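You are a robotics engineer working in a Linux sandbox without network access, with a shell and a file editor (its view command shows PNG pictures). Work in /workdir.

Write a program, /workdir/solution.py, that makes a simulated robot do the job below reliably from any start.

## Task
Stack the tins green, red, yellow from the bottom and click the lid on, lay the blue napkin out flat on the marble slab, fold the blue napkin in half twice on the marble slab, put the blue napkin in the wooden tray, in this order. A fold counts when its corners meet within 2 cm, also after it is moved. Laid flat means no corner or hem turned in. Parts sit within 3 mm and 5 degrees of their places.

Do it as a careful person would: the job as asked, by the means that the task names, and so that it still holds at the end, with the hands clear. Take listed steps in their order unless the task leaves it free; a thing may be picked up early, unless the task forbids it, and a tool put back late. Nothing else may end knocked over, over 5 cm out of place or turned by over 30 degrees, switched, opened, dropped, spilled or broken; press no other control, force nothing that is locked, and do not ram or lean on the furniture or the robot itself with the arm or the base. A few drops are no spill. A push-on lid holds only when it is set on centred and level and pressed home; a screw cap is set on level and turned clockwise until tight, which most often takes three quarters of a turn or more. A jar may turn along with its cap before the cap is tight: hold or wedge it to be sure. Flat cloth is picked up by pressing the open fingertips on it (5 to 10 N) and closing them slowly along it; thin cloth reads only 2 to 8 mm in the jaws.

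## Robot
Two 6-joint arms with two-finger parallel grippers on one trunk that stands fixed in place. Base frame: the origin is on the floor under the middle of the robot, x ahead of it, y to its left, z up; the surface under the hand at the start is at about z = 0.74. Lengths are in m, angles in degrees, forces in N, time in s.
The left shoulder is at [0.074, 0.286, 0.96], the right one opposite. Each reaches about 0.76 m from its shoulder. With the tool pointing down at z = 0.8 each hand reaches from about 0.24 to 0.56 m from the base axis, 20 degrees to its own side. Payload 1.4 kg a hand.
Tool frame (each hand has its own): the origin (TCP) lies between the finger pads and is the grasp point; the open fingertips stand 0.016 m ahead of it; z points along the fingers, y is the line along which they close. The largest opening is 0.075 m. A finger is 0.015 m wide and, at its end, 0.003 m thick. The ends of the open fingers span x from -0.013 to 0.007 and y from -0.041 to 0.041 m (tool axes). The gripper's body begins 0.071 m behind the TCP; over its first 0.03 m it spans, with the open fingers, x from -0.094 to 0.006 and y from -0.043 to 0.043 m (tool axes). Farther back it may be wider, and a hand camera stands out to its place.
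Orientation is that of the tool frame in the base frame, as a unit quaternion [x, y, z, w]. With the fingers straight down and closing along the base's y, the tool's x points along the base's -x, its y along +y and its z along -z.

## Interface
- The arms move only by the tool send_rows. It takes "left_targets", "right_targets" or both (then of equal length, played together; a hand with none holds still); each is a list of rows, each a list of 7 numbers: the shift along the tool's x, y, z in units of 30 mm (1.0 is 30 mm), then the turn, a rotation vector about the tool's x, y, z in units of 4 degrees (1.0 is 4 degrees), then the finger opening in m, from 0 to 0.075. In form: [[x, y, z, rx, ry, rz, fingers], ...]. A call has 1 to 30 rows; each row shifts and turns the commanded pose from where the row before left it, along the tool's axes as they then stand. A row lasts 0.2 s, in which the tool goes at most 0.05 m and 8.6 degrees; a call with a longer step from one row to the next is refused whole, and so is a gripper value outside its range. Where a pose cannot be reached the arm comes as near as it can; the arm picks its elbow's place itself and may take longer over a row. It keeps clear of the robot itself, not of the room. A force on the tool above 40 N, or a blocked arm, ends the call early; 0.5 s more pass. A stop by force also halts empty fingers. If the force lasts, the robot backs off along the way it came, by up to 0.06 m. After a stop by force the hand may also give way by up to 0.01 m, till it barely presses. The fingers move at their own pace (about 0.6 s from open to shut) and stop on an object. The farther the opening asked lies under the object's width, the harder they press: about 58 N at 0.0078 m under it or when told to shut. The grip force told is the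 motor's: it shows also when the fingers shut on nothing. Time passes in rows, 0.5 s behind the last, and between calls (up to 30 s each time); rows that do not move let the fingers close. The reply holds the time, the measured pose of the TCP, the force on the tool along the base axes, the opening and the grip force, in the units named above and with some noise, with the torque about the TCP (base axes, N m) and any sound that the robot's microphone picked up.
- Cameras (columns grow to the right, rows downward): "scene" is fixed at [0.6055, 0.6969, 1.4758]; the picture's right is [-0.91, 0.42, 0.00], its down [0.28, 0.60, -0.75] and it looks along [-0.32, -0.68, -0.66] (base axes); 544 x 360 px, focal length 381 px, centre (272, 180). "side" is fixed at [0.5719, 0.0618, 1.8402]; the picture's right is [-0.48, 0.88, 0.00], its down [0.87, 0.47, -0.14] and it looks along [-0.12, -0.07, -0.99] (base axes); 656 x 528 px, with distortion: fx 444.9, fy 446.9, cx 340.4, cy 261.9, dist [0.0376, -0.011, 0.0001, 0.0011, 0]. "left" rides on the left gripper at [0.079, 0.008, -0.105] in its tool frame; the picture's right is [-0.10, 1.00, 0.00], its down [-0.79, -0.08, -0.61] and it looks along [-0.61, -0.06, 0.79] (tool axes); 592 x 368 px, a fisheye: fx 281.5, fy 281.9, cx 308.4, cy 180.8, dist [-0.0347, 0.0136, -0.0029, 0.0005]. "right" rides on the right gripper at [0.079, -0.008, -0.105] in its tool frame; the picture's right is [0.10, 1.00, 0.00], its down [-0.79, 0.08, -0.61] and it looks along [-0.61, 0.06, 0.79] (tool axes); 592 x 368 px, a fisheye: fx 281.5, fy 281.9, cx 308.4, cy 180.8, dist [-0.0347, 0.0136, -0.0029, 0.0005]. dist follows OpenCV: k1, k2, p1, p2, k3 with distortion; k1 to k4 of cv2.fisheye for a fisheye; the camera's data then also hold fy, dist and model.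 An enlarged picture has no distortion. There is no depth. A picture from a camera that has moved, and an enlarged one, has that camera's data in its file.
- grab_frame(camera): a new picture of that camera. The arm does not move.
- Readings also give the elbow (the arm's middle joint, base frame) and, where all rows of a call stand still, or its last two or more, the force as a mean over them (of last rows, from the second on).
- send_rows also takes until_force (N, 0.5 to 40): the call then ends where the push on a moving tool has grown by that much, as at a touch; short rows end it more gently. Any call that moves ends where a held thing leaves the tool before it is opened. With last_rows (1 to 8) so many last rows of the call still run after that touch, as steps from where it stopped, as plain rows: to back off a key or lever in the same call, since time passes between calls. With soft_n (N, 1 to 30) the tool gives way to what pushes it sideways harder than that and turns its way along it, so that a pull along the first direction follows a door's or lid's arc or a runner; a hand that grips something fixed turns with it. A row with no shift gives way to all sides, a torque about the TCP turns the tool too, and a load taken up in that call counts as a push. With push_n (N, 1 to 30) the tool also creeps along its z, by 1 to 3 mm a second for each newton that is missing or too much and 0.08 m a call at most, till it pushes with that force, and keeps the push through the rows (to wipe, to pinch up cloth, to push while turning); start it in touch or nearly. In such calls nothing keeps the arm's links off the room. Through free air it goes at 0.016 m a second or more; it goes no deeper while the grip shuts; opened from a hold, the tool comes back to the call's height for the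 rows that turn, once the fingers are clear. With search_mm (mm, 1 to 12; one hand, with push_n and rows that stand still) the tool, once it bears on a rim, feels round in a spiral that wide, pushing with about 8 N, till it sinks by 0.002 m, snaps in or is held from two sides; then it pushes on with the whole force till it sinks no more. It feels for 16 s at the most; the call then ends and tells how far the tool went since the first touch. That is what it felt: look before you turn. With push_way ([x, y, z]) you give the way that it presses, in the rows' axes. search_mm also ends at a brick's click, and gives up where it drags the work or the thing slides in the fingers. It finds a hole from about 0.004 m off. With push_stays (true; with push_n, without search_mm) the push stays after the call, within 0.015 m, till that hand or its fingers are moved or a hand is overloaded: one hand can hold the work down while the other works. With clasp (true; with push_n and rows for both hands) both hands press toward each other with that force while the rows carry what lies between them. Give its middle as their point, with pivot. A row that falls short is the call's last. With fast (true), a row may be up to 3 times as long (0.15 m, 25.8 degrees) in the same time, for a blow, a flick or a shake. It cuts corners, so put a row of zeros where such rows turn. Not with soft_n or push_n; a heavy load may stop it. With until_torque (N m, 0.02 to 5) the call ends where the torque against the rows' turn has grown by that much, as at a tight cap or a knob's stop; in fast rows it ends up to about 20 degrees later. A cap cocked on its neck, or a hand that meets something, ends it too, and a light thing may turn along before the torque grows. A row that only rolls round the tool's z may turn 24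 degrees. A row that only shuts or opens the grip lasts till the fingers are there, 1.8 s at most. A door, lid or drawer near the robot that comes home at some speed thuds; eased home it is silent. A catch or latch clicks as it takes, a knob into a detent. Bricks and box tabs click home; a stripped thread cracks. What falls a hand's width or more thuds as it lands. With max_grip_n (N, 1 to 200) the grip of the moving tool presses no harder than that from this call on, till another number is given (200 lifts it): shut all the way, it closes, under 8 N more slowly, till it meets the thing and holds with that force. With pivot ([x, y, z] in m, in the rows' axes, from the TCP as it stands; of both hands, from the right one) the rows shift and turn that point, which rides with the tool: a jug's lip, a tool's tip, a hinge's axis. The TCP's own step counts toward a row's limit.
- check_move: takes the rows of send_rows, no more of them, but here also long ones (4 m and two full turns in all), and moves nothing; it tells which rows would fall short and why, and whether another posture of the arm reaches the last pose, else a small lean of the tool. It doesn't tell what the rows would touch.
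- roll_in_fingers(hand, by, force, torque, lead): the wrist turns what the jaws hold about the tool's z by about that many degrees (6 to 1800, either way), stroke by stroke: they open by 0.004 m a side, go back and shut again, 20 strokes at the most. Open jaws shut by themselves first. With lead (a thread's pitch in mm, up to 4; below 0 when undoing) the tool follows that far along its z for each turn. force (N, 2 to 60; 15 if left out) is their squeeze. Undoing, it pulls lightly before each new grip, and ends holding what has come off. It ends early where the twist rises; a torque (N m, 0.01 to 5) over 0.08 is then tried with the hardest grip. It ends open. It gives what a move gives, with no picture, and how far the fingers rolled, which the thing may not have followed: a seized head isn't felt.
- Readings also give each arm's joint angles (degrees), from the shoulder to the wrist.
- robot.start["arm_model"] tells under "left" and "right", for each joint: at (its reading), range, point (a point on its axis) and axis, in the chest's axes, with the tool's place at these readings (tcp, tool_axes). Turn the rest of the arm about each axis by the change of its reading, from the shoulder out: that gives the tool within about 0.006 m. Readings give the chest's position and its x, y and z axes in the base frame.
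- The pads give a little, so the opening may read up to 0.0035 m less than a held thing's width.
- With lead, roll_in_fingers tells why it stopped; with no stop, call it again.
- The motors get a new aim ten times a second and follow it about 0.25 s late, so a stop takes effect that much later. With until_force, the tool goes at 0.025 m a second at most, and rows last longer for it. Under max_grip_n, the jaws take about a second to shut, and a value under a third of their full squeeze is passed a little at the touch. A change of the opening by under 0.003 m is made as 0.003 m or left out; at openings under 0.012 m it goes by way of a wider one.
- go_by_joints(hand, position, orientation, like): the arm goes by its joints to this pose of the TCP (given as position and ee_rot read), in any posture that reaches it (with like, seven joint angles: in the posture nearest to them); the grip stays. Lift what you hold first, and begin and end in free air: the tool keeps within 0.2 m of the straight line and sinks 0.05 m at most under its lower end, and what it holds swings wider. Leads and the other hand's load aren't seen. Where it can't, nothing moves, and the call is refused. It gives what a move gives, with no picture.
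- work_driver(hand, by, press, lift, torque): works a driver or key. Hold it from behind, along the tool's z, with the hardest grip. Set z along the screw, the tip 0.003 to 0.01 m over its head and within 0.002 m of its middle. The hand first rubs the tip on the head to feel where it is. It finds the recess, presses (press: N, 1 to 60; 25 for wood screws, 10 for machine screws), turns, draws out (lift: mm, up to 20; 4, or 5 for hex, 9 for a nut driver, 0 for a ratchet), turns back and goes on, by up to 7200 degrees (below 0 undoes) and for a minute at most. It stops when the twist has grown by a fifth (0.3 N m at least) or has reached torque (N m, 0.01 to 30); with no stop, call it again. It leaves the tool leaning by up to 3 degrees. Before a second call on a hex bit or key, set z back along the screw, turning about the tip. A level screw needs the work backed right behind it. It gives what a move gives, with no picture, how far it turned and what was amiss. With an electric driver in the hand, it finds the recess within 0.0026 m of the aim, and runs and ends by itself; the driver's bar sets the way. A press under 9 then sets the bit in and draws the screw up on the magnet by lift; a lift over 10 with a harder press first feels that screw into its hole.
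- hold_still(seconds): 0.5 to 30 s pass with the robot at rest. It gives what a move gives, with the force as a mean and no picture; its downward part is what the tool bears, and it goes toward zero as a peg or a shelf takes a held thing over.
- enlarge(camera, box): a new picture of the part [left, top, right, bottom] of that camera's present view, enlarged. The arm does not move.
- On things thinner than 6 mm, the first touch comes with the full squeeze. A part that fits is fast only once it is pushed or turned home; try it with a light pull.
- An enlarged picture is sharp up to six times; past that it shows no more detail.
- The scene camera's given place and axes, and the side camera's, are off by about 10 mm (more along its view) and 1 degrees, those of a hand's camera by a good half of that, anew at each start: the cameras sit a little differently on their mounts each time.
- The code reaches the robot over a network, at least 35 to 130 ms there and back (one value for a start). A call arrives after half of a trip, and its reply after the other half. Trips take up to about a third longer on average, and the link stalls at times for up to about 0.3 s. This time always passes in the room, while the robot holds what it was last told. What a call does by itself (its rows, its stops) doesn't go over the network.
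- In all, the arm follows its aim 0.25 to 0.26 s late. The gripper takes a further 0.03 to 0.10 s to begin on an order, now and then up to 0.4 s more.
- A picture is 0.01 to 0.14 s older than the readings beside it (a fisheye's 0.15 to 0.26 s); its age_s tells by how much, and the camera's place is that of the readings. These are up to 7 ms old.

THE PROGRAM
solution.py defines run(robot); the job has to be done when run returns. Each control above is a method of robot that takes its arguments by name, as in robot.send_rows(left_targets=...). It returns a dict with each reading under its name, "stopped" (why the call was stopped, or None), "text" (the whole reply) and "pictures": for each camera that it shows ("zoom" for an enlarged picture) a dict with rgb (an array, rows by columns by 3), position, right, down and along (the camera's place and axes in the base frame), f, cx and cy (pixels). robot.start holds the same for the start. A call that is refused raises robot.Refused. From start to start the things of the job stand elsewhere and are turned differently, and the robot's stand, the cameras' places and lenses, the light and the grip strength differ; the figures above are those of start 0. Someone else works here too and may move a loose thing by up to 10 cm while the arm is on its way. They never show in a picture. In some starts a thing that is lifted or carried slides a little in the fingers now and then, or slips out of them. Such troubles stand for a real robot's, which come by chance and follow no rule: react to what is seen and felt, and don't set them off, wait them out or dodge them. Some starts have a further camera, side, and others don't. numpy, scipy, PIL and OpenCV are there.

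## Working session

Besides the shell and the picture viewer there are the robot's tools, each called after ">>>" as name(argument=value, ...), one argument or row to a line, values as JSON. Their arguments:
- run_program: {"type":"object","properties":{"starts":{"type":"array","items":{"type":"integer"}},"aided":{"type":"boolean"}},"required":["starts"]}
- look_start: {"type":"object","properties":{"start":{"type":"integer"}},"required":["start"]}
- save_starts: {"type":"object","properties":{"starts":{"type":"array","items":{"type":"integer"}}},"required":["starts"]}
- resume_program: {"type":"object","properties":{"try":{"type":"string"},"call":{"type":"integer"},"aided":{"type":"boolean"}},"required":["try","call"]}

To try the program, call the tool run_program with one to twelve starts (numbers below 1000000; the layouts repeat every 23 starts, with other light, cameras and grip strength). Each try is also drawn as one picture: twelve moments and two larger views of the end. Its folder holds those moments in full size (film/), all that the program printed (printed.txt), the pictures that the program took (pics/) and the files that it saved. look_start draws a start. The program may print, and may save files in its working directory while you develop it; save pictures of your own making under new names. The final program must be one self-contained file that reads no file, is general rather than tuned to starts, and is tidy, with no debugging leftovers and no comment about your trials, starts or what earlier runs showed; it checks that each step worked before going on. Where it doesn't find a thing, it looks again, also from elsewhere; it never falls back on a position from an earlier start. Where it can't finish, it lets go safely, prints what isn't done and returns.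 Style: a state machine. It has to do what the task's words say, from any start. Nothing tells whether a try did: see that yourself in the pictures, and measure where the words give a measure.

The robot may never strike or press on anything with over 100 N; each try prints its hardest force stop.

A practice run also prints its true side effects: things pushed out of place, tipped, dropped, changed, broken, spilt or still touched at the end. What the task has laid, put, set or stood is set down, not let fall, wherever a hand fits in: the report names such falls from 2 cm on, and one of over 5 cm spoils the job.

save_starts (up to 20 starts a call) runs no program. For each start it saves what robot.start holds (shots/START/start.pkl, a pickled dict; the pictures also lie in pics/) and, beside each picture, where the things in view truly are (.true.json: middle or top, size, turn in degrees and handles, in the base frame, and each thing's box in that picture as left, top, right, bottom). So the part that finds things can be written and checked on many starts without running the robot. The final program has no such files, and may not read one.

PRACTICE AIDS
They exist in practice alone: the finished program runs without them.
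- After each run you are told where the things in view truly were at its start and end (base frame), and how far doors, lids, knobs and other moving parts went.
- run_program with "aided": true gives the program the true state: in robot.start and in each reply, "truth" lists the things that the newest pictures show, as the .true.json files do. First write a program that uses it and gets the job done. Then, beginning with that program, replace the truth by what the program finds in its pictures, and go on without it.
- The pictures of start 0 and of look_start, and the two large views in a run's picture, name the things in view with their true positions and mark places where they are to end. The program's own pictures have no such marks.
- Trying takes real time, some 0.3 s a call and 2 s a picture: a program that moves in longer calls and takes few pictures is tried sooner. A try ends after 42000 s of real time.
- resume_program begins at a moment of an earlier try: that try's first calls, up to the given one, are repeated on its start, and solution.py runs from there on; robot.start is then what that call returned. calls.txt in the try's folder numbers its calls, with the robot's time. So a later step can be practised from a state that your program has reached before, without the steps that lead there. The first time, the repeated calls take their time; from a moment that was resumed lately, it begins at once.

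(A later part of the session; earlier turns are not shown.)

```bash
cd /workdir && ls -la src exp bak | head -60 && wc -l src/*.py && ls runs | tail -5
```

```text
bak:
total 24
drwxr-xr-x  6 agent agent 4096 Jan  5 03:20 .
drwxr-xr-x 12 agent agent 4096 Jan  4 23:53 ..
drwxr-xr-x  2 agent agent 4096 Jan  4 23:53 224
drwxr-xr-x  4 agent agent 4096 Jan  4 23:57 225
drwxr-xr-x  2 agent agent 4096 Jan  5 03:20 226
drwxr-xr-x  2 agent agent 4096 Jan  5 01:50 226pre

exp:
total 240
drwxr-xr-x  2 agent agent 4096 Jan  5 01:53 .
drwxr-xr-x 12 agent agent 4096 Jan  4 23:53 ..
-rw-r--r--  1 agent agent 1406 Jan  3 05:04 c1.py
-rw-r--r--  1 agent agent  650 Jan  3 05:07 c2.py
-rw-r--r--  1 agent agent 1181 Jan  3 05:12 c3.py
-rw-r--r--  1 agent agent 1051 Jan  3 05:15 c4.py
-rw-r--r--  1 agent agent 1670 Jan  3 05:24 cal3.py
-rw-r--r--  1 agent agent 1826 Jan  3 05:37 cal4.py
-rw-r--r--  1 agent agent 1422 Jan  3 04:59 calib.py
-rw-r--r--  1 agent agent 6069 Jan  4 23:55 common.py
-rw-r--r--  1 agent agent 2819 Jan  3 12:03 common2.py
-rw-r--r--  1 agent agent 3829 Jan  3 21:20 common3.py
-rw-r--r--  1 agent agent 3866 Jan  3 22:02 common4.py
-rw-r--r--  1 agent agent  504 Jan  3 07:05 d1.py
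-rw-r--r--  1 agent agent 1586 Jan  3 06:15 d2.py
-rw-r--r--  1 agent agent 1308 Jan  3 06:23 d3.py
-rw-r--r--  1 agent agent 1345 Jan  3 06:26 d4.py
-rw-r--r--  1 agent agent  652 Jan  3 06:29 d5.py
-rw-r--r--  1 agent agent 1417 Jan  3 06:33 d6.py
-rw-r--r--  1 agent agent  447 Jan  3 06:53 d7.py
-rw-r--r--  1 agent agent 1676 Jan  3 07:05 d8.py
-rw-r--r--  1 agent agent 1546 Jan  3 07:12 e1.py
-rw-r--r--  1 agent agent  164 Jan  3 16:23 f1.py
-rw-r--r--  1 agent agent 1390 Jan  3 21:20 f2.py
-rw-r--r--  1 agent agent   85 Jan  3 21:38 f3.py
-rw-r--r--  1 agent agent  376 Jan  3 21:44 f4.py
-rw-r--r--  1 agent agent  712 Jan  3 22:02 f5.py
-rw-r--r--  1 agent agent   10 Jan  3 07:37 film.py
-rw-r--r--  1 agent agent   34 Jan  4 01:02 full.py
-rw-r--r--  1 agent agent   35 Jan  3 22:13 g.py
-rw-r--r--  1 agent agent  761 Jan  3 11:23 g1.py
-rw-r--r--  1 agent agent 1426 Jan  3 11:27 g2.py
-rw-r--r--  1 agent agent  391 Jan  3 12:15 g3.py
-rw-r--r--  1 agent agent  163 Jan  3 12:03 g4.py
-rw-r--r--  1 agent agent 5631 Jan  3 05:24 geom0.py
-rw-r--r--  1 agent agent 2362 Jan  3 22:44 h.py
-rw-r--r--  1 agent agent 1594 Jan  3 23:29 i.py
-rw-r--r--  1 agent agent 2000 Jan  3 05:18 ident.py
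-rw-r--r--  1 agent agent 1609 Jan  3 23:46 j.py
-rw-r--r--  1 agent agent  356 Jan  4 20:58 k.py
-rw-r--r--  1 agent agent 6116 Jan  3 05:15 lib0.py
-rw-r--r--  1 agent agent  897 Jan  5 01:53 loop.py
-rw-r--r--  1 agent agent 2246 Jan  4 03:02 loop1.py
-rw-r--r--  1 agent agent 3955 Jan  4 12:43 mid.py
-rw-r--r--  1 agent agent 1950 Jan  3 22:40 p.py
-rw-r--r--  1 agent agent 1006 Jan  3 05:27 probe.py
-rw-r--r--  1 agent agent 1255 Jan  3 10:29 s1.py
-rw-r--r--  1 agent agent  780 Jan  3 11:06 s2.py
-rw-r--r--  1 agent agent 1697 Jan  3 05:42 t1.py
   244 src/a_geometry.py
   180 src/b1_view.py
   127 src/b2_tiffin.py
   182 src/b3_napkin.py
   470 src/c_rig.py
   269 src/d_tiffin.py
   323 src/e_cloth.py
   447 src/e_napkin.py
   169 src/f_job.py
  2411 total
226_start147
226_start149
226_start154
226_start155
226_start158
```

```bash
cd /workdir && cat src/e_cloth.py
```

```text
# ---------------------------------------------------------------- handling cloth

@dataclass
class Bite:
    """A pinch at the cloth's edge: the point on the edge, the direction into the cloth, and how much that direction matters."""
    edge: np.ndarray
    inward: np.ndarray
    keenness: float = 3.0
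    depth: float = 0.028
    dip: float = np.radians(2)
    later: callable = lambda poses, yaws: 0
    tilt: float = 0.0

    @classmethod
    def astride(cls, point, across, width, keenness=30.0):
        """A pinch with both fingertips on the cloth, which raises a ridge through a point."""
        return cls(point - (width / 2 - 0.01) * across, across, keenness, width - 0.01, 0.0)

    @property
    def width(self):
        return self.depth + 0.01

    @property
    def middle(self):
        return self.edge + (self.depth - self.width / 2) * self.inward


def drape(start, end, curve=1.25):
    """Points from a high start to a low end along which hanging cloth is laid out without slack."""
    heights = np.linspace(1, 0, 7)[:, None]
    return end + level(start - end) * heights ** curve + (start - end) * UP * heights


def flap_pose(tip, onward, side, slant, angle):
    """The pose of a hand, its camera to one side, that took cloth at a slant to the onward direction and has turned it over by an angle."""
    upright = hand_pose(tip, bearing(onward) + side * np.pi / 2, np.clip(slant, -1, 1), bearing(onward) + np.pi / 2)
    return pose(turn((angle - np.pi / 2)[..., None] * np.cross(UP, onward)) @ upright[..., :3, :3], tip)


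class ClothHands:
    """Pinching cloth up, carrying it and letting it go, with one hand or both."""

    def __init__(self, rig):
        self.rig = rig
        self.holders, self.misses = [], 0

    # ------------------------------------------------------------ planning

    def pinch_options(self, arm, bite, other_balls):
        """The cheapest hand poses for a bite, the outer fingertip a little the lower, and their costs."""
        rolls, tilts = np.radians(combinations(np.arange(-112.5, 113, 7.5), np.arange(-42, 46, 6)))
        yaws = arm.outward(bite.middle) + rolls + wrap(bearing(bite.inward) - arm.outward(bite.middle), np.radians(7.5))
        fingertips = bite.middle + np.array([-1, 1])[:, None, None] * bite.width / 2 * heading(yaws + np.pi / 2)
        surfaces = self.rig.on_surface(np.concatenate([fingertips + offset for offset in ring(0, 0.012, 4)]))[..., 2]
        lowest_edge = np.clip(0.05 * tilts, -0.008, 0.006)[:, None] * AHEAD
        middles = at_height(fingertips.mean(0), surfaces.max(0) + bite.width / 2 * np.sin(bite.dip))
        poses = hand_pose(middles, yaws, tilts) @ pose(np.eye(3), -lowest_edge)
        poses[:, :3, :3] = turn(bite.dip * np.cross(bite.inward, UP)) @ poses[:, :3, :3]
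        askew = wrap(yaws + np.pi / 2 - bearing(bite.inward), np.pi)
        costs = (sum(self.rig.strain(arm, shifted(poses, lift * UP), 0.04, other_balls=other_balls) for lift in (0, 0.035))
                 + bite.keenness * askew ** 2 + bite.later(poses, yaws) + (tilts - bite.tilt) ** 2 + 0.02 * rolls ** 2
                 + 200 * np.ptp(surfaces, axis=0))
        cheapest = np.argsort(costs)[:100]
        return poses[cheapest], costs[cheapest]

    def plan_pinches(self, bites):
        """A pose for each hand's bite, and their cost."""
        other_balls = NO_ARM if len(bites) == 2 else None
        poses, costs = zip(*(self.pinch_options(arm, bite, other_balls) for arm, bite in bites.items()))
        total = costs[0]
        if len(bites) == 2:
            first, second = (arm.balls(arm.solve(options)[0], 0.04) for arm, options in zip(bites, poses))
            apart = arms_apart(first[:, None], second)
            total = costs[0][:, None] + costs[1] + np.where(apart > 0.012, np.maximum(1 - apart / 0.04, 0), np.inf)
        picks = np.unravel_index(total.argmin(), total.shape)
        return {arm: options[pick] for arm, options, pick in zip(bites, poses, picks)}, total.min()

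    @staticmethod
    def overturn(arm, goal, twist):
        """The cost of pinching so that the wrist is overturned once it has made a twist on its way to a goal."""
        return lambda poses, yaws: 3 * np.maximum(np.abs(yaws + twist - arm.outward(goal)) - 1.85, 0) ** 2

    def stiff_carry(self, arm, way, turned):
        """The cost of pinching so that the hand, once turned, cannot keep its attitude along a way."""
        return lambda poses, yaws: 3 * np.minimum(self.rig.strain(arm, pose(turned @ poses[:, :3, :3], way[:, None]), 0.025, (), NO_ARM), 2).mean(0)

    def nearest_route(self, arm, wishes, other_balls=None, rigour=5):
        """Hand poses at the wished places; where reach and room demand it they lean about the held edge, or else wring it."""
        steps = np.array([-75, -58, -42, -28, -16, -7, 0, 7, 16, 28, 42, 58, 75])
        rolls, slants, leans = np.radians(combinations(steps[1:-1], steps, np.arange(-78, 79, 13)))
        closing = wishes[:, None, :3, 1]
        turns = yawed(rolls) @ turn(leans[:, None] * unit(np.cross(UP, closing))) @ turn(slants[:, None] * closing)
        options = pose(turns @ wishes[:, None, :3, :3], wishes[:, None, :3, 3])
        late = 8 * np.linspace(0, 1, len(wishes))[:, None] ** 8
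        costs = (0.5 + late) * leans ** 2 + (rigour + late) * (rolls ** 2 + slants ** 2) + 100 * (arm.chain.solve(options)[1] < 0)
        kept = np.arange(len(wishes))[:, None], np.argsort(costs)[:, :600]
        costs = costs[kept] + 3 * self.rig.strain(arm, options[kept], 0.025, other_balls=other_balls)
        return self.rig.cheapest_route(arm, options[kept], costs, arm.pose)

    def nearest_routes(self, wishes, rigour):
        """The same for all holding hands, which keep clear of each other."""
        plans = []
        for order in itertools.permutations(wishes):
            routes, total, balls = {}, 0.0, None if len(wishes) == 1 else NO_ARM
            for arm in order:
                routes[arm], cost = self.nearest_route(arm, wishes[arm], balls, rigour)
                total, balls = total + cost, arm.balls(arm.solve(routes[arm])[0], 0.025)[:, None]
            plans.append((routes, total))
        routes, total = min(plans, key=lambda plan: plan[1])
        if np.isinf(total):
            raise Setback("no free way for the napkin")
        return routes

    def plan_carry(self, ways, twist, lean, rigour):
        """Routes through each hand's points; the hands turn by twist and end leaning into the last leg."""
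        ways = {arm: np.array([arm.tip, *way]) for arm, way in ways.items()}
        legs = np.diff(list(ways.values()), axis=1)
        counts = np.ceil(norm(legs).max(0) / 0.044).astype(int)
        shares = np.linspace(0, 1, counts.sum() + 1)[1:]
        lean_axis = np.cross(UP, unit(level(legs[:, -1].sum(0))))
        turns = turn(lean * shares[:, None] ** 2 * lean_axis) @ yawed(twist * np.minimum(2 * shares, 1))
        wishes = {arm: pose(turns @ arm.pose[:3, :3],
                            np.concatenate([np.linspace(a, b, n + 1)[1:] for a, b, n in zip(way, way[1:], counts)]))
                  for arm, way in ways.items()}
        return self.nearest_routes(wishes, rigour)

    # ------------------------------------------------------------ doing

    @staticmethod
    def holds_cloth(arm):
        return 0.0008 < arm.opening < 0.02

    def check_hold(self, arms):
        if not all(map(self.holds_cloth, arms)):
            raise Setback("the napkin slipped from the fingers")

    def touch(self, bites, force, misfit=lambda arm: np.zeros(3)):
        """Presses each hand's fingertips on the cloth at its bite, and again while misfit asks for a shift."""
        rig = self.rig
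        for other in map(rig.other, reversed(bites)):
            if other not in self.holders:
                rig.rest(other)
        poses, cost = self.plan_pinches(bites)
        if np.isinf(cost):
            raise Setback("the napkin cannot be reached there")
        for arm, target in poses.items():
            rig.travel(arm, shifted(target, 0.035 * UP - 0.025 * target[:3, 2]), bites[arm].width)
        over = {arm: shifted(target, 0.007 * UP) for arm, target in poses.items()}
        rig.follow({arm: [shifted(target, 0.025 * UP), target] for arm, target in over.items()}, 0.015)
        for leeway in (0.0016, 0.0016, 0.0021, 0.0026, np.inf):
            rig.settle(over, 0.0012, 3)
            rig.press(dict.fromkeys(over, -force * UP), 2, 0.006)
            shifts = {arm: misfit(arm) for arm in over}
            over = {arm: shifted(over[arm], shift) for arm, shift in shifts.items() if norm(shift) > leeway}
            if not over:
                break
            rig.follow({arm: [shifted(arm.pose, 0.012 * UP), target] for arm, target in over.items()}, 0.015)

    def pinch(self, bites, force=6):
        """Shuts the fingertips slowly along the cloth, the inner ones staying put; after a miss they press harder."""
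        rig = self.rig
        self.touch(bites, force + 2 * (self.misses % 3))
        self.holders += bites
        rig.press({arm: 1.5 * bite.inward for arm, bite in bites.items()}, 1)
        shut = np.r_[np.linspace(0, 0.65, 7)[1:], 1]
        try:
            rig.send({arm: arm.shifted_aims(shut[:, None] * bite.width / 2 * bite.inward) for arm, bite in bites.items()},
                     {arm: (1 - shut) * bite.width for arm, bite in bites.items()})
        except Setback:
            rig.set_jaws(dict.fromkeys(bites, 0.0))
        self.misses = 0 if all(map(self.holds_cloth, bites)) else self.misses + 1
        if self.misses:
            self.release(bites)
            raise Setback("the cloth did not come up between the fingers")

    def gather(self, bites, lift=0.0, thickest=0.0066):
        """Raises a ridge between the pressing fingertips and shuts them on it, lifted by so much; returns the bites that missed.

        A ridge that is too thick is spread again.
        """
        rig = self.rig
        pressed = {arm: arm.aim for arm in bites}

        def brush(arms, first, last):
            rig.send({arm: [pressed[arm]] * 4 for arm in arms}, {arm: np.linspace(first, last, 4) * bites[arm].width for arm in arms})

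        self.holders += bites
        try:
            brush(bites, 0.825, 0.3)
        except Setback:
            brush(bites, 0.3, 0.3)
        if lift:
            rig.send({arm: [arm.solve(shifted(arm.pose, lift * UP))[0]] * 2 for arm in bites})
        rig.set_jaws(dict.fromkeys(bites, 0.0))
        missed = {arm: bite for arm, bite in bites.items() if not self.holds_cloth(arm) or arm.opening > thickest}
        if missed:
            self.holders = [arm for arm in self.holders if arm not in missed]
            rig.swing({arm: pressed[arm] for arm in missed}, 0.006)
            brush(missed, 0.3, 1)
            self.withdraw(missed)
        return missed

    def pull_apart(self, spots, growth):
        """Presses both hands' shut fingertips on the cloth and draws them apart till their span has grown by so much."""
        rig = self.rig
        outward = {arm: unit(level(spot - spots[rig.other(arm)])) for arm, spot in spots.items()}
        self.touch({arm: Bite.astride(spot, outward[arm], 0.0, 0.3) for arm, spot in spots.items()}, 6)
        span = norm(rig.left.tip - rig.right.tip) + growth
        for friction, most in (0.01, 0.025), *[(0.002, 0.007)] * 3:
            lack = span - norm(rig.left.tip - rig.right.tip)
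            if lack > 0.002:
                steps = np.linspace(0, min(lack / 2 + friction, most), 4)[1:, None]
                rig.send({arm: arm.shifted_aims(steps * outward[arm]) for arm in spots})
        rig.swing({arm: arm.solve(shifted(arm.pose, 0.002 * UP))[0] for arm in spots}, 0.015)
        self.withdraw(spots)

    def scoop(self, arm, corner, legs, goal):
        """Takes a corner that overhangs the slab by its faces, so that it can be turned over ahead onto a goal; returns the grip's slant."""
        rig, gape = self.rig, 0.03
        depth = min(0.015, 0.72 * (rig.slab.beyond(corner) - 0.003))
        sides, slants = combinations([-1, 1], np.radians(np.arange(20, 71, 5)))
        pointings = bearing(legs[0]) + slants
        grips = hand_pose(corner + 0.0115 * legs.sum(0) + 0.005 * UP, pointings + sides * np.pi / 2, np.radians(62), pointings)
        unders = pose(grips[:, :3, :3], at_height(corner + depth * legs.sum(0), rig.table)) @ pose(np.eye(3), -gape / 2 * sides[:, None] * LEFT)
        readies = shifted(unders, 0.003 * UP - 0.035 * heading(pointings))
        ends = flap_pose(goal + 0.015 * UP, AHEAD, sides, slants, np.radians(np.arange(70, 121, 5))[:, None])
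        rig.rest(rig.other(arm))
        costs = (rig.strain(arm, shifted(np.array([unders, readies]), 0.04 * UP), gape).sum(0)
                 - 0.3 * (arm.solve(ends)[1] > 4).sum(0) + 1.2 * np.abs(slants - 0.8))
        if np.isinf(costs.min()):
            raise Setback("the napkin's corner cannot be reached there")
        best = costs.argmin()
        ready, under, grip = readies[best], unders[best], grips[best]
        rig.travel(arm, shifted(ready, 0.05 * UP), gape)
        rig.follow({arm: [shifted(ready, 0.01 * UP), ready]}, 0.015)
        rig.settle({arm: ready}, 0.0012, 3)
        rig.send({arm: arm.pushing(blend(shifted(ready, -0.004 * UP), under, np.linspace(0, 1, 13)), -2.5 * UP)})
        self.holders.append(arm)
        rig.send({arm: [arm.solve(grip)[0]] * 2}, {arm: gape * np.array([0.7, 0.45])})
        rig.settle({arm: grip}, 0.0012, 3)
        rig.set_jaws({arm: 0.0})
        if not 0.0014 < arm.opening < 0.0066:
            self.release([arm])
            raise Setback("the fingers did not catch both layers")
        return slants[best]

    def sweep(self, arm, spot, outward):
        """Pins the cloth at a spot with one fingertip while the other, a little higher, brushes outward over it."""
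        bite = Bite(spot, -outward, 10.0, 0.004, np.radians(-2))
        openings = np.linspace(bite.width, JAW_OPEN, 10)[1:]
        self.touch({arm: bite}, 4)
        self.rig.send({arm: arm.shifted_aims(0.6 * (openings - bite.width)[:, None] * outward)}, {arm: openings})
        self.withdraw([arm])

    def carry(self, ways, twist=0.0, lean=0.0, pace=0.03, rigour=5):
        """Takes the holding hands through their points, pausing at the top."""
        routes = self.plan_carry(ways, twist, lean, rigour)
        heights = np.mean(list(routes.values()), axis=0)[:, 2, 3]
        stops = sorted({0, 1 + heights.argmax(), len(heights)})
        for first, last in zip(stops, stops[1:]):
            self.rig.follow({arm: route[first:last] for arm, route in routes.items()}, pace)
            self.check_hold(ways)

    def turn_over(self, origins, slants, onward, pace, stations):
        """Takes an end, which each hand took at a slant to the onward direction, through stations: how far onward
        and up from each hand's origin, and by how many degrees it is turned over."""
        steps, angles = np.array(stations)[:, :2] @ [onward, UP], np.radians(stations)[:, 2]
        sides = {arm: -np.sign(arm.pose[:3, 1] @ yawed(slant) @ onward) for arm, slant in slants.items()}
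        routes = self.nearest_routes({arm: flap_pose(origins[arm] + steps, onward, sides[arm], slants[arm], angles) for arm in sides}, 10)
        self.rig.follow(routes, pace)
        self.rig.settle({arm: route[-1] for arm, route in routes.items()}, 0.002, 2)
        self.check_hold(routes)

    def release(self, arms):
        """Opens the jaws and draws the fingers out backwards."""
        rig, arms = self.rig, list(arms)
        self.holders = [arm for arm in self.holders if arm not in arms]
        rig.set_jaws(dict.fromkeys(arms, 0.025))
        self.withdraw(arms)

    def withdraw(self, arms):
        steps = np.array([[0, 0.002], [0.012, 0.002], [0.024, 0.002], [0.035, 0.004], [0.04, 0.015], [0.04, 0.035]])
        self.rig.follow({arm: self.nearest_route(arm, shifted(arm.pose, steps @ [-arm.pose[:3, 2], UP]))[0]
                         for arm in arms}, 0.014)

    def plan_slide(self, arm, start, goal, twist, facing, leads):
        """The cost of sliding cloth with an arm, that arm, and its hand's poses."""
        rig, best_lead = self.rig, leads[0]
        yaws, tilts, leads = combinations(facing + np.radians(np.arange(0, 360, 15)), np.radians(np.arange(-40, 41, 10)), leads)
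        shares = np.linspace(0, 1, int(max(norm(goal - start) / 0.014, abs(twist) / 0.08)) + 4)[:, None]
        chords = shares * np.sinc(shares * twist / 2 / np.pi) / np.sinc(twist / 2 / np.pi)
        middles = start + chords[..., None] * (yawed((shares - 1) * twist / 2) @ (goal - start))
        tips = middles + leads[:, None] * heading(facing + shares * twist)
        floor = rig.on_surface(goal)[2]
        poses = hand_pose(at_height(tips, floor + 0.006), yaws + shares * twist, tilts)
        stations = poses[np.linspace(0, len(poses) - 1, 5).astype(int)]
        costs = (sum(rig.strain(arm, shifted(stations, lift * UP), JAW_OPEN, (), NO_ARM).sum(0) for lift in (0, 0.035))
                 + 2 * wrap(yaws - facing, np.pi) ** 2 + tilts ** 2 + 30 * np.abs(leads - best_lead)
                 + 10 * (rig.on_surface(tips + ring(0, 0.015, 4)[:, None, None])[..., 2] != floor).any(1).mean(0))
        return costs.min(), arm, poses[:, costs.argmin()]

    def slide(self, start, goal, twist, facing, leads, force=10):
        """Moves flat cloth like a sheet, its middle from start to goal, under open fingertips that face a bearing.

        They press at one of the leads ahead of its middle, the first if they can.
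        """
        rig = self.rig
        cost, arm, poses = min((self.plan_slide(arm, start, goal, twist, facing, leads) for arm in rig.arms), key=lambda plan: plan[0])
        if np.isinf(cost):
            raise Setback("the napkin cannot be slid there")
        rig.rest(rig.other(arm))
        rig.travel(arm, shifted(poses[0], 0.035 * UP))
        rig.go(arm, poses[0], 0.015)
        rig.settle({arm: poses[0]}, 0.0015, 2)
        rig.press({arm: -force * UP}, 3)
        track, touched = arm.pushing(poses, -force * UP), arm.tip
        rig.send({arm: track[1:] - track[0] + arm.aim})
        lag = level(poses[-1, :3, 3] - poses[0, :3, 3] + touched - arm.tip)
        rig.swing({arm: arm.aim + arm.pushing(shifted(poses[-1], lag), -force * UP) - track[-1]}, 0.012)
        rig.swing({arm: arm.solve(shifted(arm.pose, 0.002 * UP))[0]}, 0.015)
        rig.go(arm, shifted(poses[-1], 0.035 * UP), 0.015)
```

```bash
cd /workdir && cat src/f_job.py exp/common.py exp/loop.py dev/x.sh
```

```text
# ---------------------------------------------------------------- the job

class Job:
    """The state machine: each state is a method that returns the name of the next one."""

    AFTER_SETBACK = {"calibrate": "calibrate", "find_parts": "find_parts", "move_part": "find_parts"}
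    MOST_VISITS = {"calibrate": 5, "find_parts": 12, "move_part": 30}
    MOST_SETBACKS_IN_A_ROW, MOST_PULLS, MOST_SECONDS = 6, 4, 9000
    REMEDIES = ("scrape", "sweep", "scrape", "smooth", "sweep", "scrape", "sweep")
    FIRST_FOLD, SECOND_FOLD = (0.009, 0.012, 0.02), (0.009, 0.011, 0.02)

    def __init__(self, robot):
        self.rig = Rig(robot)
        self.tiffin, self.napkin = Tiffin(self.rig), Napkin(self.rig)
        self.state, self.visits, self.setbacks = "calibrate", collections.Counter(), 0
        self.folds, self.draws, self.layings, self.remedies, self.pulls = 0, 0, 0, 0, 0

    def calibrate(self):
        self.rig.locate_slab()
        self.rig.calibrate()
        return "find_parts"

    def find_parts(self):
        if self.tiffin.next is None:
            return "find_napkin"
        self.tiffin.survey()
        return "move_part"

    def move_part(self):
        self.tiffin.move_next()
        return "move_part" if self.tiffin.next else "find_napkin"

    def find_napkin(self):
        self.napkin.search()
        return self.next_for_napkin()

    def next_for_napkin(self):
        """The state that follows from how the napkin lies; a fold only counts while the napkin keeps its shape."""
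        napkin = self.napkin
        if self.folds == 2 and napkin.is_quartered():
            napkin.locate_tray()
            if napkin.is_in_tray():
                return "finish"
            return "tuck_in" if self.rig.tray.beyond(napkin.cloth.centre) < -0.055 else "line_up"
        if self.folds == 1 and napkin.is_halved():
            return "fold_twice" if napkin.overhangs() else "slide_out"
        self.folds = 0
        if napkin.is_flat():
            if napkin.slack_line() and self.pulls < self.MOST_PULLS:
                return "smooth"
            return "fold_once" if napkin.lies_at(napkin.mat) and napkin.is_on_slab() else "slide_to_mat"
        if napkin.is_nearly_flat() and self.remedies < len(self.REMEDIES):
            self.remedies += 1
            return self.REMEDIES[self.remedies - 1]
        if napkin.shows_near_hem() and not napkin.is_folded() and self.layings < 2:
            return "lay_flat"
        return "draw_out" if napkin.is_in_reach() else "fetch"

    def fetch(self):
        self.napkin.fetch()
        return "find_napkin"

    def draw_out(self):
        stays_doubled = self.draws % 3 == 2 or self.layings and self.napkin.cloth.share < 0.55
        self.draws, self.layings, self.remedies, self.pulls = self.draws + 1, 0, 0, 0
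        self.napkin.draw_out(peel=stays_doubled)
        return "stretch"

    def stretch(self):
        self.napkin.stretch()
        return self.next_for_napkin()

    def lay_flat(self):
        self.layings, self.remedies, self.pulls = self.layings + 1, 0, 0
        self.napkin.lay_flat()
        return self.next_for_napkin()

    def scrape(self):
        self.napkin.scrape()
        return self.next_for_napkin()

    def sweep(self):
        self.napkin.sweep()
        return self.next_for_napkin()

    def smooth(self):
        if self.napkin.slack_line():
            self.pulls += 1
            self.napkin.smooth()
        return self.next_for_napkin()

    def slide_to_mat(self):
        self.pulls = self.MOST_PULLS
        self.napkin.slide_to(self.napkin.mat, self.napkin.skew_to(self.rig.slab))
        return self.next_for_napkin()

    def tolerance(self, limits):
        """By how much a fold's corners may seem to miss: little while there is time to fold again, and the task's measure at last."""
        return np.interp(self.rig.time / self.MOST_SECONDS, (0, 0.65, 0.9), limits)

    def fold_once(self):
        self.folds = 1 if self.napkin.fold_once() <= self.tolerance(self.FIRST_FOLD) else 0
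        return self.next_for_napkin()

    def slide_out(self):
        self.napkin.slide_out()
        return self.next_for_napkin()

    def fold_twice(self):
        self.folds = 2 if self.napkin.fold_twice() <= self.tolerance(self.SECOND_FOLD) + 0.004 else 0
        return self.next_for_napkin()

    def line_up(self):
        if self.rig.slab.beyond(self.napkin.cloth.centre) < -0.04:
            self.napkin.line_up()
        return "put_away" if self.napkin.is_quartered() else "find_napkin"

    def put_away(self):
        self.folds = 2 if self.napkin.put_away() <= self.tolerance(self.SECOND_FOLD) else 0
        return self.next_for_napkin()

    def tuck_in(self):
        self.napkin.slide_to(self.rig.tray.centre, self.napkin.skew_to(self.rig.tray))
        return self.next_for_napkin()

    def finish(self):
        for arm in self.rig.arms:
            self.rig.rest(arm)
        return "done"

    def step(self):
        """Runs one state; after a setback the hands put down what they hold, and the robot looks again."""
        try:
            self.state, self.setbacks = getattr(self, self.state)(), 0
        except (Setback, self.rig.robot.Refused) as setback:
            self.report(setback)
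            self.state, self.setbacks = self.AFTER_SETBACK.get(self.state, "find_napkin"), self.setbacks + 1
            with contextlib.suppress(Setback, self.rig.robot.Refused):
                self.tiffin.put_back()
                self.napkin.put_down()

    def report(self, setback):
        print(f"Setback in {self.state}: {setback}")

    def left_to_do(self):
        stacking = ["click the lid on" if name == "lid" else f"stack the {name} tin" for name in PARTS[len(self.tiffin.stack):]]
        folding = ["lay the napkin flat and fold it", "fold the napkin a second time", "put the napkin in the tray"]
        return stacking + folding[self.folds:]

    def has_patience(self):
        return (self.visits[self.state] < self.MOST_VISITS.get(self.state, np.inf)
                and self.setbacks < self.MOST_SETBACKS_IN_A_ROW and self.rig.time < self.MOST_SECONDS + 300 * self.folds)

    def run(self):
        while self.state != "done" and self.has_patience():
            self.visits[self.state] += 1
            self.step()
        if self.state == "done":
            print("The job is done.")
            return
        with contextlib.suppress(Setback, self.rig.robot.Refused):
            self.finish()
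        print("Not done: " + "; ".join(self.left_to_do()) + ".")


def run(robot):
    Job(robot).run()
mm=lambda x:(np.clip(x,-9.999,9.999)*1e3).round().astype(int).tolist()
def runno(): return int(os.getcwd().split('/runs/')[1][:3])
def truec(rig):
    sl=rig.slab; return sl.centre+(np.array(tru('blue napkin')['own_corners'])-SPY.truth['marble slab']['top'])@yawed(sl.yaw).T
def spread4(tag=''):
    if 'blue napkin' not in SPY.truth: return
    c=np.array(tru('blue napkin')['own_corners']); d=cdist(c,c)[np.triu_indices(4,1)]; log('SPREAD',tag,mm(d[d<0.15]),mm(c-[0,0,0.75]),'top',mm(tru('blue napkin')['top_z']-0.75))
MOMENTS={}
def moment(run,ck,call=None):
    for l in open(f'/workdir/runs/{run}/calls.txt'):
        if l.split()[0]==str(call or ck): MOMENTS[float(l.split()[1])]=(run,ck,call or ck)
def moment2(run,ck,run2,call):
    for l in open(f'/workdir/runs/{run2}/calls.txt'):
        if l.split()[0]==str(call): MOMENTS[float(l.split()[1])]=(run,ck,call)
def auto(f):
    global run
    def run(robot):
        k=min(MOMENTS,key=lambda k:abs(k-robot.start['time'])); job=quick(robot,*MOMENTS[k]); log('FROM',MOMENTS[k]); job.__dict__.setdefault('leeway',1.0)
        try: f(job,job.rig,job.napkin)
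        except Exception: log(traceback.format_exc())
        log('END')
STOP=(); ONCE=True; MAXV=3
def main(job):
    while job.state!='done' and job.visits[job.state]<MAXV and job.state not in STOP:
        s=job.state; job.visits[s]+=1; job.step()
        if s in('fold_once','fold_twice','line_up','put_away'):
            fixed('scene',job.napkin.cloth.centre,0.14 if s=='fold_once' else 0.1,s); spread4(s)
            if ONCE and (s=='put_away' and job.state!='find_napkin' or not job.folds and job.state!='find_napkin'): break
def onward(job,rig,n): job.state='find_napkin'; main(job)
def relc(rig,tag,ref=2):
    c=truec(rig); d=cdist(c,c).max(); log('REL',tag,mm(c-at_height(c[ref],rig.slab.centre[2])),'max3',mm(d),'max2',mm(cdist(c[:,:2],c[:,:2]).max()),'ref',mm(c[ref,:2]),'top',mm(tru('blue napkin')['top_z']-0.75))
_rel=ClothHands.release
def _rel2(h,arms): arms=list(arms); log('  release at',[round(a.opening*1e3,1) for a in arms]); _rel(h,arms)
ClothHands.release=_rel2
def rec(tag,rig,**k):
    if 'blue napkin' in SPY.truth: pickle.dump(dict(tag=tag,n=SPY.n,true=truec(rig),top=tru('blue napkin')['top_z'],tips={a.name:a.pose for a in rig.arms},jaws={a.name:a.opening for a in rig.arms},**k),open('rec.pkl','ab'))
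def _around(name):
    f=getattr(Napkin,name)
    def g(n):
        rec('before '+name,n.rig,est=n.cloth.corners); r=f(n); rec('after '+name,n.rig,est=n.cloth.corners,box=n.cloth.box,r=r); log('  RESULT',name,r and np.round(r*1e3)); return r
    setattr(Napkin,name,g)
for _n in('fold_once','fold_twice','line_up','put_away'): _around(_n)
_wrap(Napkin,'worst_flaw',lambda n,r:log('  flaw',mm(r[0]-n.cloth.centre)[:2],r[1].round(1)[:2],mm(r[2])))
JAM=0.0075; PP=dict(slant=0.85,a=0.021,b=0.021,d=0.03,bite=0.0115,x=0.46,z=0.01,w=0.028)
_wrap(Rig,'set_jaws',lambda rig,r,o:max(o.values())==0 and JOB[0].napkin.hands.holders and log('  shut',[round(a.opening*1e3,1) for a in o]))
_wrap(ClothHands,'pinch',lambda h,*a:rec('pinched',h.rig)); _wrap(ClothHands,'gather',lambda h,*a:rec('pinched',h.rig))
_ns=nearest_stripe
def nearest_stripe(views,point,across):
    r=_ns(views,point,across); log('  stripe','left' if point[1]>JOB[0].napkin.cloth.centre[1] else 'right',round(r@across*1e3,1)); return r
def stat(n,tag):
    if 'blue napkin' not in SPY.truth: return
    rig=n.rig; c=truec(rig); c=c[cdist(n.cloth.corners,c).argmin(1)]; e=n.cloth.corners; LASTN['order']=cdist(e,truec(rig)).argmin(1)
    log('NOTE',tag,'sides',mm(norm(level(np.roll(c,-1,0)-c))),mm(norm(np.roll(e,-1,0)-e)),'diag',mm(norm(level(c[2:]-c[:2]))),mm(norm(e[2:]-e[:2])),'z',mm(c[:,2]-rig.slab.centre[2]),'top',mm(tru('blue napkin')['top_z']-0.75),'open',tru('blue napkin')['lies_open'],'share',round(n.cloth.share,3),'at',mm(e.mean(0)-rig.slab.centre)[:2],round(np.degrees(n.skew_to(rig.slab))))
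_f1=Napkin.fold_once
def _fold1(n):
    stat(n,'flat'); r=_f1(n)
    if 'blue napkin' in SPY.truth: c=truec(n.rig)[LASTN['order']]; e=n.cloth.corners; log('NOTE result left',mm(c[2]-c[3]),'right',mm(c[1]-c[0]),'top',mm(tru('blue napkin')['top_z']-0.75),'est',mm(r),'sides',mm(norm(np.roll(e,-1,0)-e)))
    return r
Napkin.fold_once=_fold1
_wrap(Napkin,'smooth',lambda n,r:stat(n,'smoothed'))
_wrap(Napkin,'take_middle_line',lambda n,r,*_:[close_up(n.rig,a,0.05) for a in n.rig.arms])
def _sc(h,r,arm,corner,*a):
    if 'blue napkin' in SPY.truth: log('NOTE in hand',mm(h.rig.slab.beyond(corner)),mm(sorted(apply(inverse(arm.pose),truec(h.rig)),key=norm)[:2]),arm.opening,mm(arm.tip-corner))
    close_up(h.rig,arm)
_wrap(ClothHands,'scoop',_sc)
def _lo(n,r,goal):
    if 'blue napkin' in SPY.truth: log('NOTE lower',mm(r[0]-goal),mm(sorted(truec(n.rig)-r[0],key=norm)[:2]),np.degrees(bearing(r[1])).round())
    if 'blue napkin' in SPY.truth: LASTN['o4']=np.argsort(truec(n.rig)[:,2])
_wrap(Napkin,'see_lower_corner',_lo)
def _so(n,r):
    if 'blue napkin' in SPY.truth: slab=n.rig.slab; near,far=n.folded[:2]; c=np.array(sorted(truec(n.rig),key=lambda p:norm(p-near))[:2]); log('NOTE overhang est',mm(slab.beyond(near)),round(bearing(far-near),2),'true',mm(slab.beyond(c)),'z',mm(c[:,2]-slab.centre[2]))
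_wrap(Napkin,'slide_out',_so)
_wrap(Napkin,'see_lower_corner',lambda n,r,g:LASTN.update(low=r[0]))
def _state(rig,tag):
    r=LASTN['low']
    if 'blue napkin' in SPY.truth:
        c=truec(rig); o=LASTN['o4']; log('NOTE',tag,'tip',mm(rig.right.tip-r),'low',mm(c[o[:2]]-r),'top',mm(c[o[2:]]-r),'z',rig.right.pose[:3,2].round(1))
def _rv(n,r,corner,legs):
    LASTN['low']=r
    if 'blue napkin' in SPY.truth: log('NOTE review',mm(r-corner),mm(sorted(truec(n.rig)-r,key=norm)[:2]))
_wrap(Napkin,'review_lower_corner',_rv)
def _to(h,r,origins,slants,onward,pace,stations):
    rig=h.rig
    if stations[-1][1]<0.02: [close_up(rig,a,0.12) for a in rig.arms]; _state(rig,'laid'); rec('laid',rig,low=LASTN['low'])
_wrap(ClothHands,'turn_over',_to)
_wrap(Napkin,'fold_twice',lambda n,r:(_state(n.rig,'final'),log('NOTE packet',mm(n.folded-LASTN['low']))))
Job.FIRST_FOLD=(0.014,)*3; Job.SECOND_FOLD=(0.035,)*3; LIMIT=1e9; SOFT,HARD=2800,4300
def main(job):
    el=lambda:time.time()-SPY.t0; errors=0
    while job.state!='done' and el()<HARD+500*(job.folds>0) and errors<5 and job.visits['find_parts']<10:
        s=job.state; job.visits[s]+=1
        try:
            job.step()
            if s in('fold_once','fold_twice','line_up','put_away') and job.state!='find_napkin':
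                fixed('scene',job.napkin.cloth.centre,0.14 if s in('fold_once','slide_out') else 0.1,s); spread4(s)
            if job.state=='finish' and el()<SOFT:
                log('AGAIN'); job.folds=0; job.state=job.next_for_napkin()
        except Exception: log(traceback.format_exc()); errors+=1; job.state='find_napkin'
_put=Napkin.put_away
def put_away(n):
    relc(n.rig,'before')
    try: return _put(n)
    finally: relc(n.rig,'after')
Napkin.put_away=put_away
#!/bin/bash
cd /workdir; dev/mkexp.sh src/*.py dev/hooks.py dev/jobhooks.py dev/clothhooks.py "$@"
```

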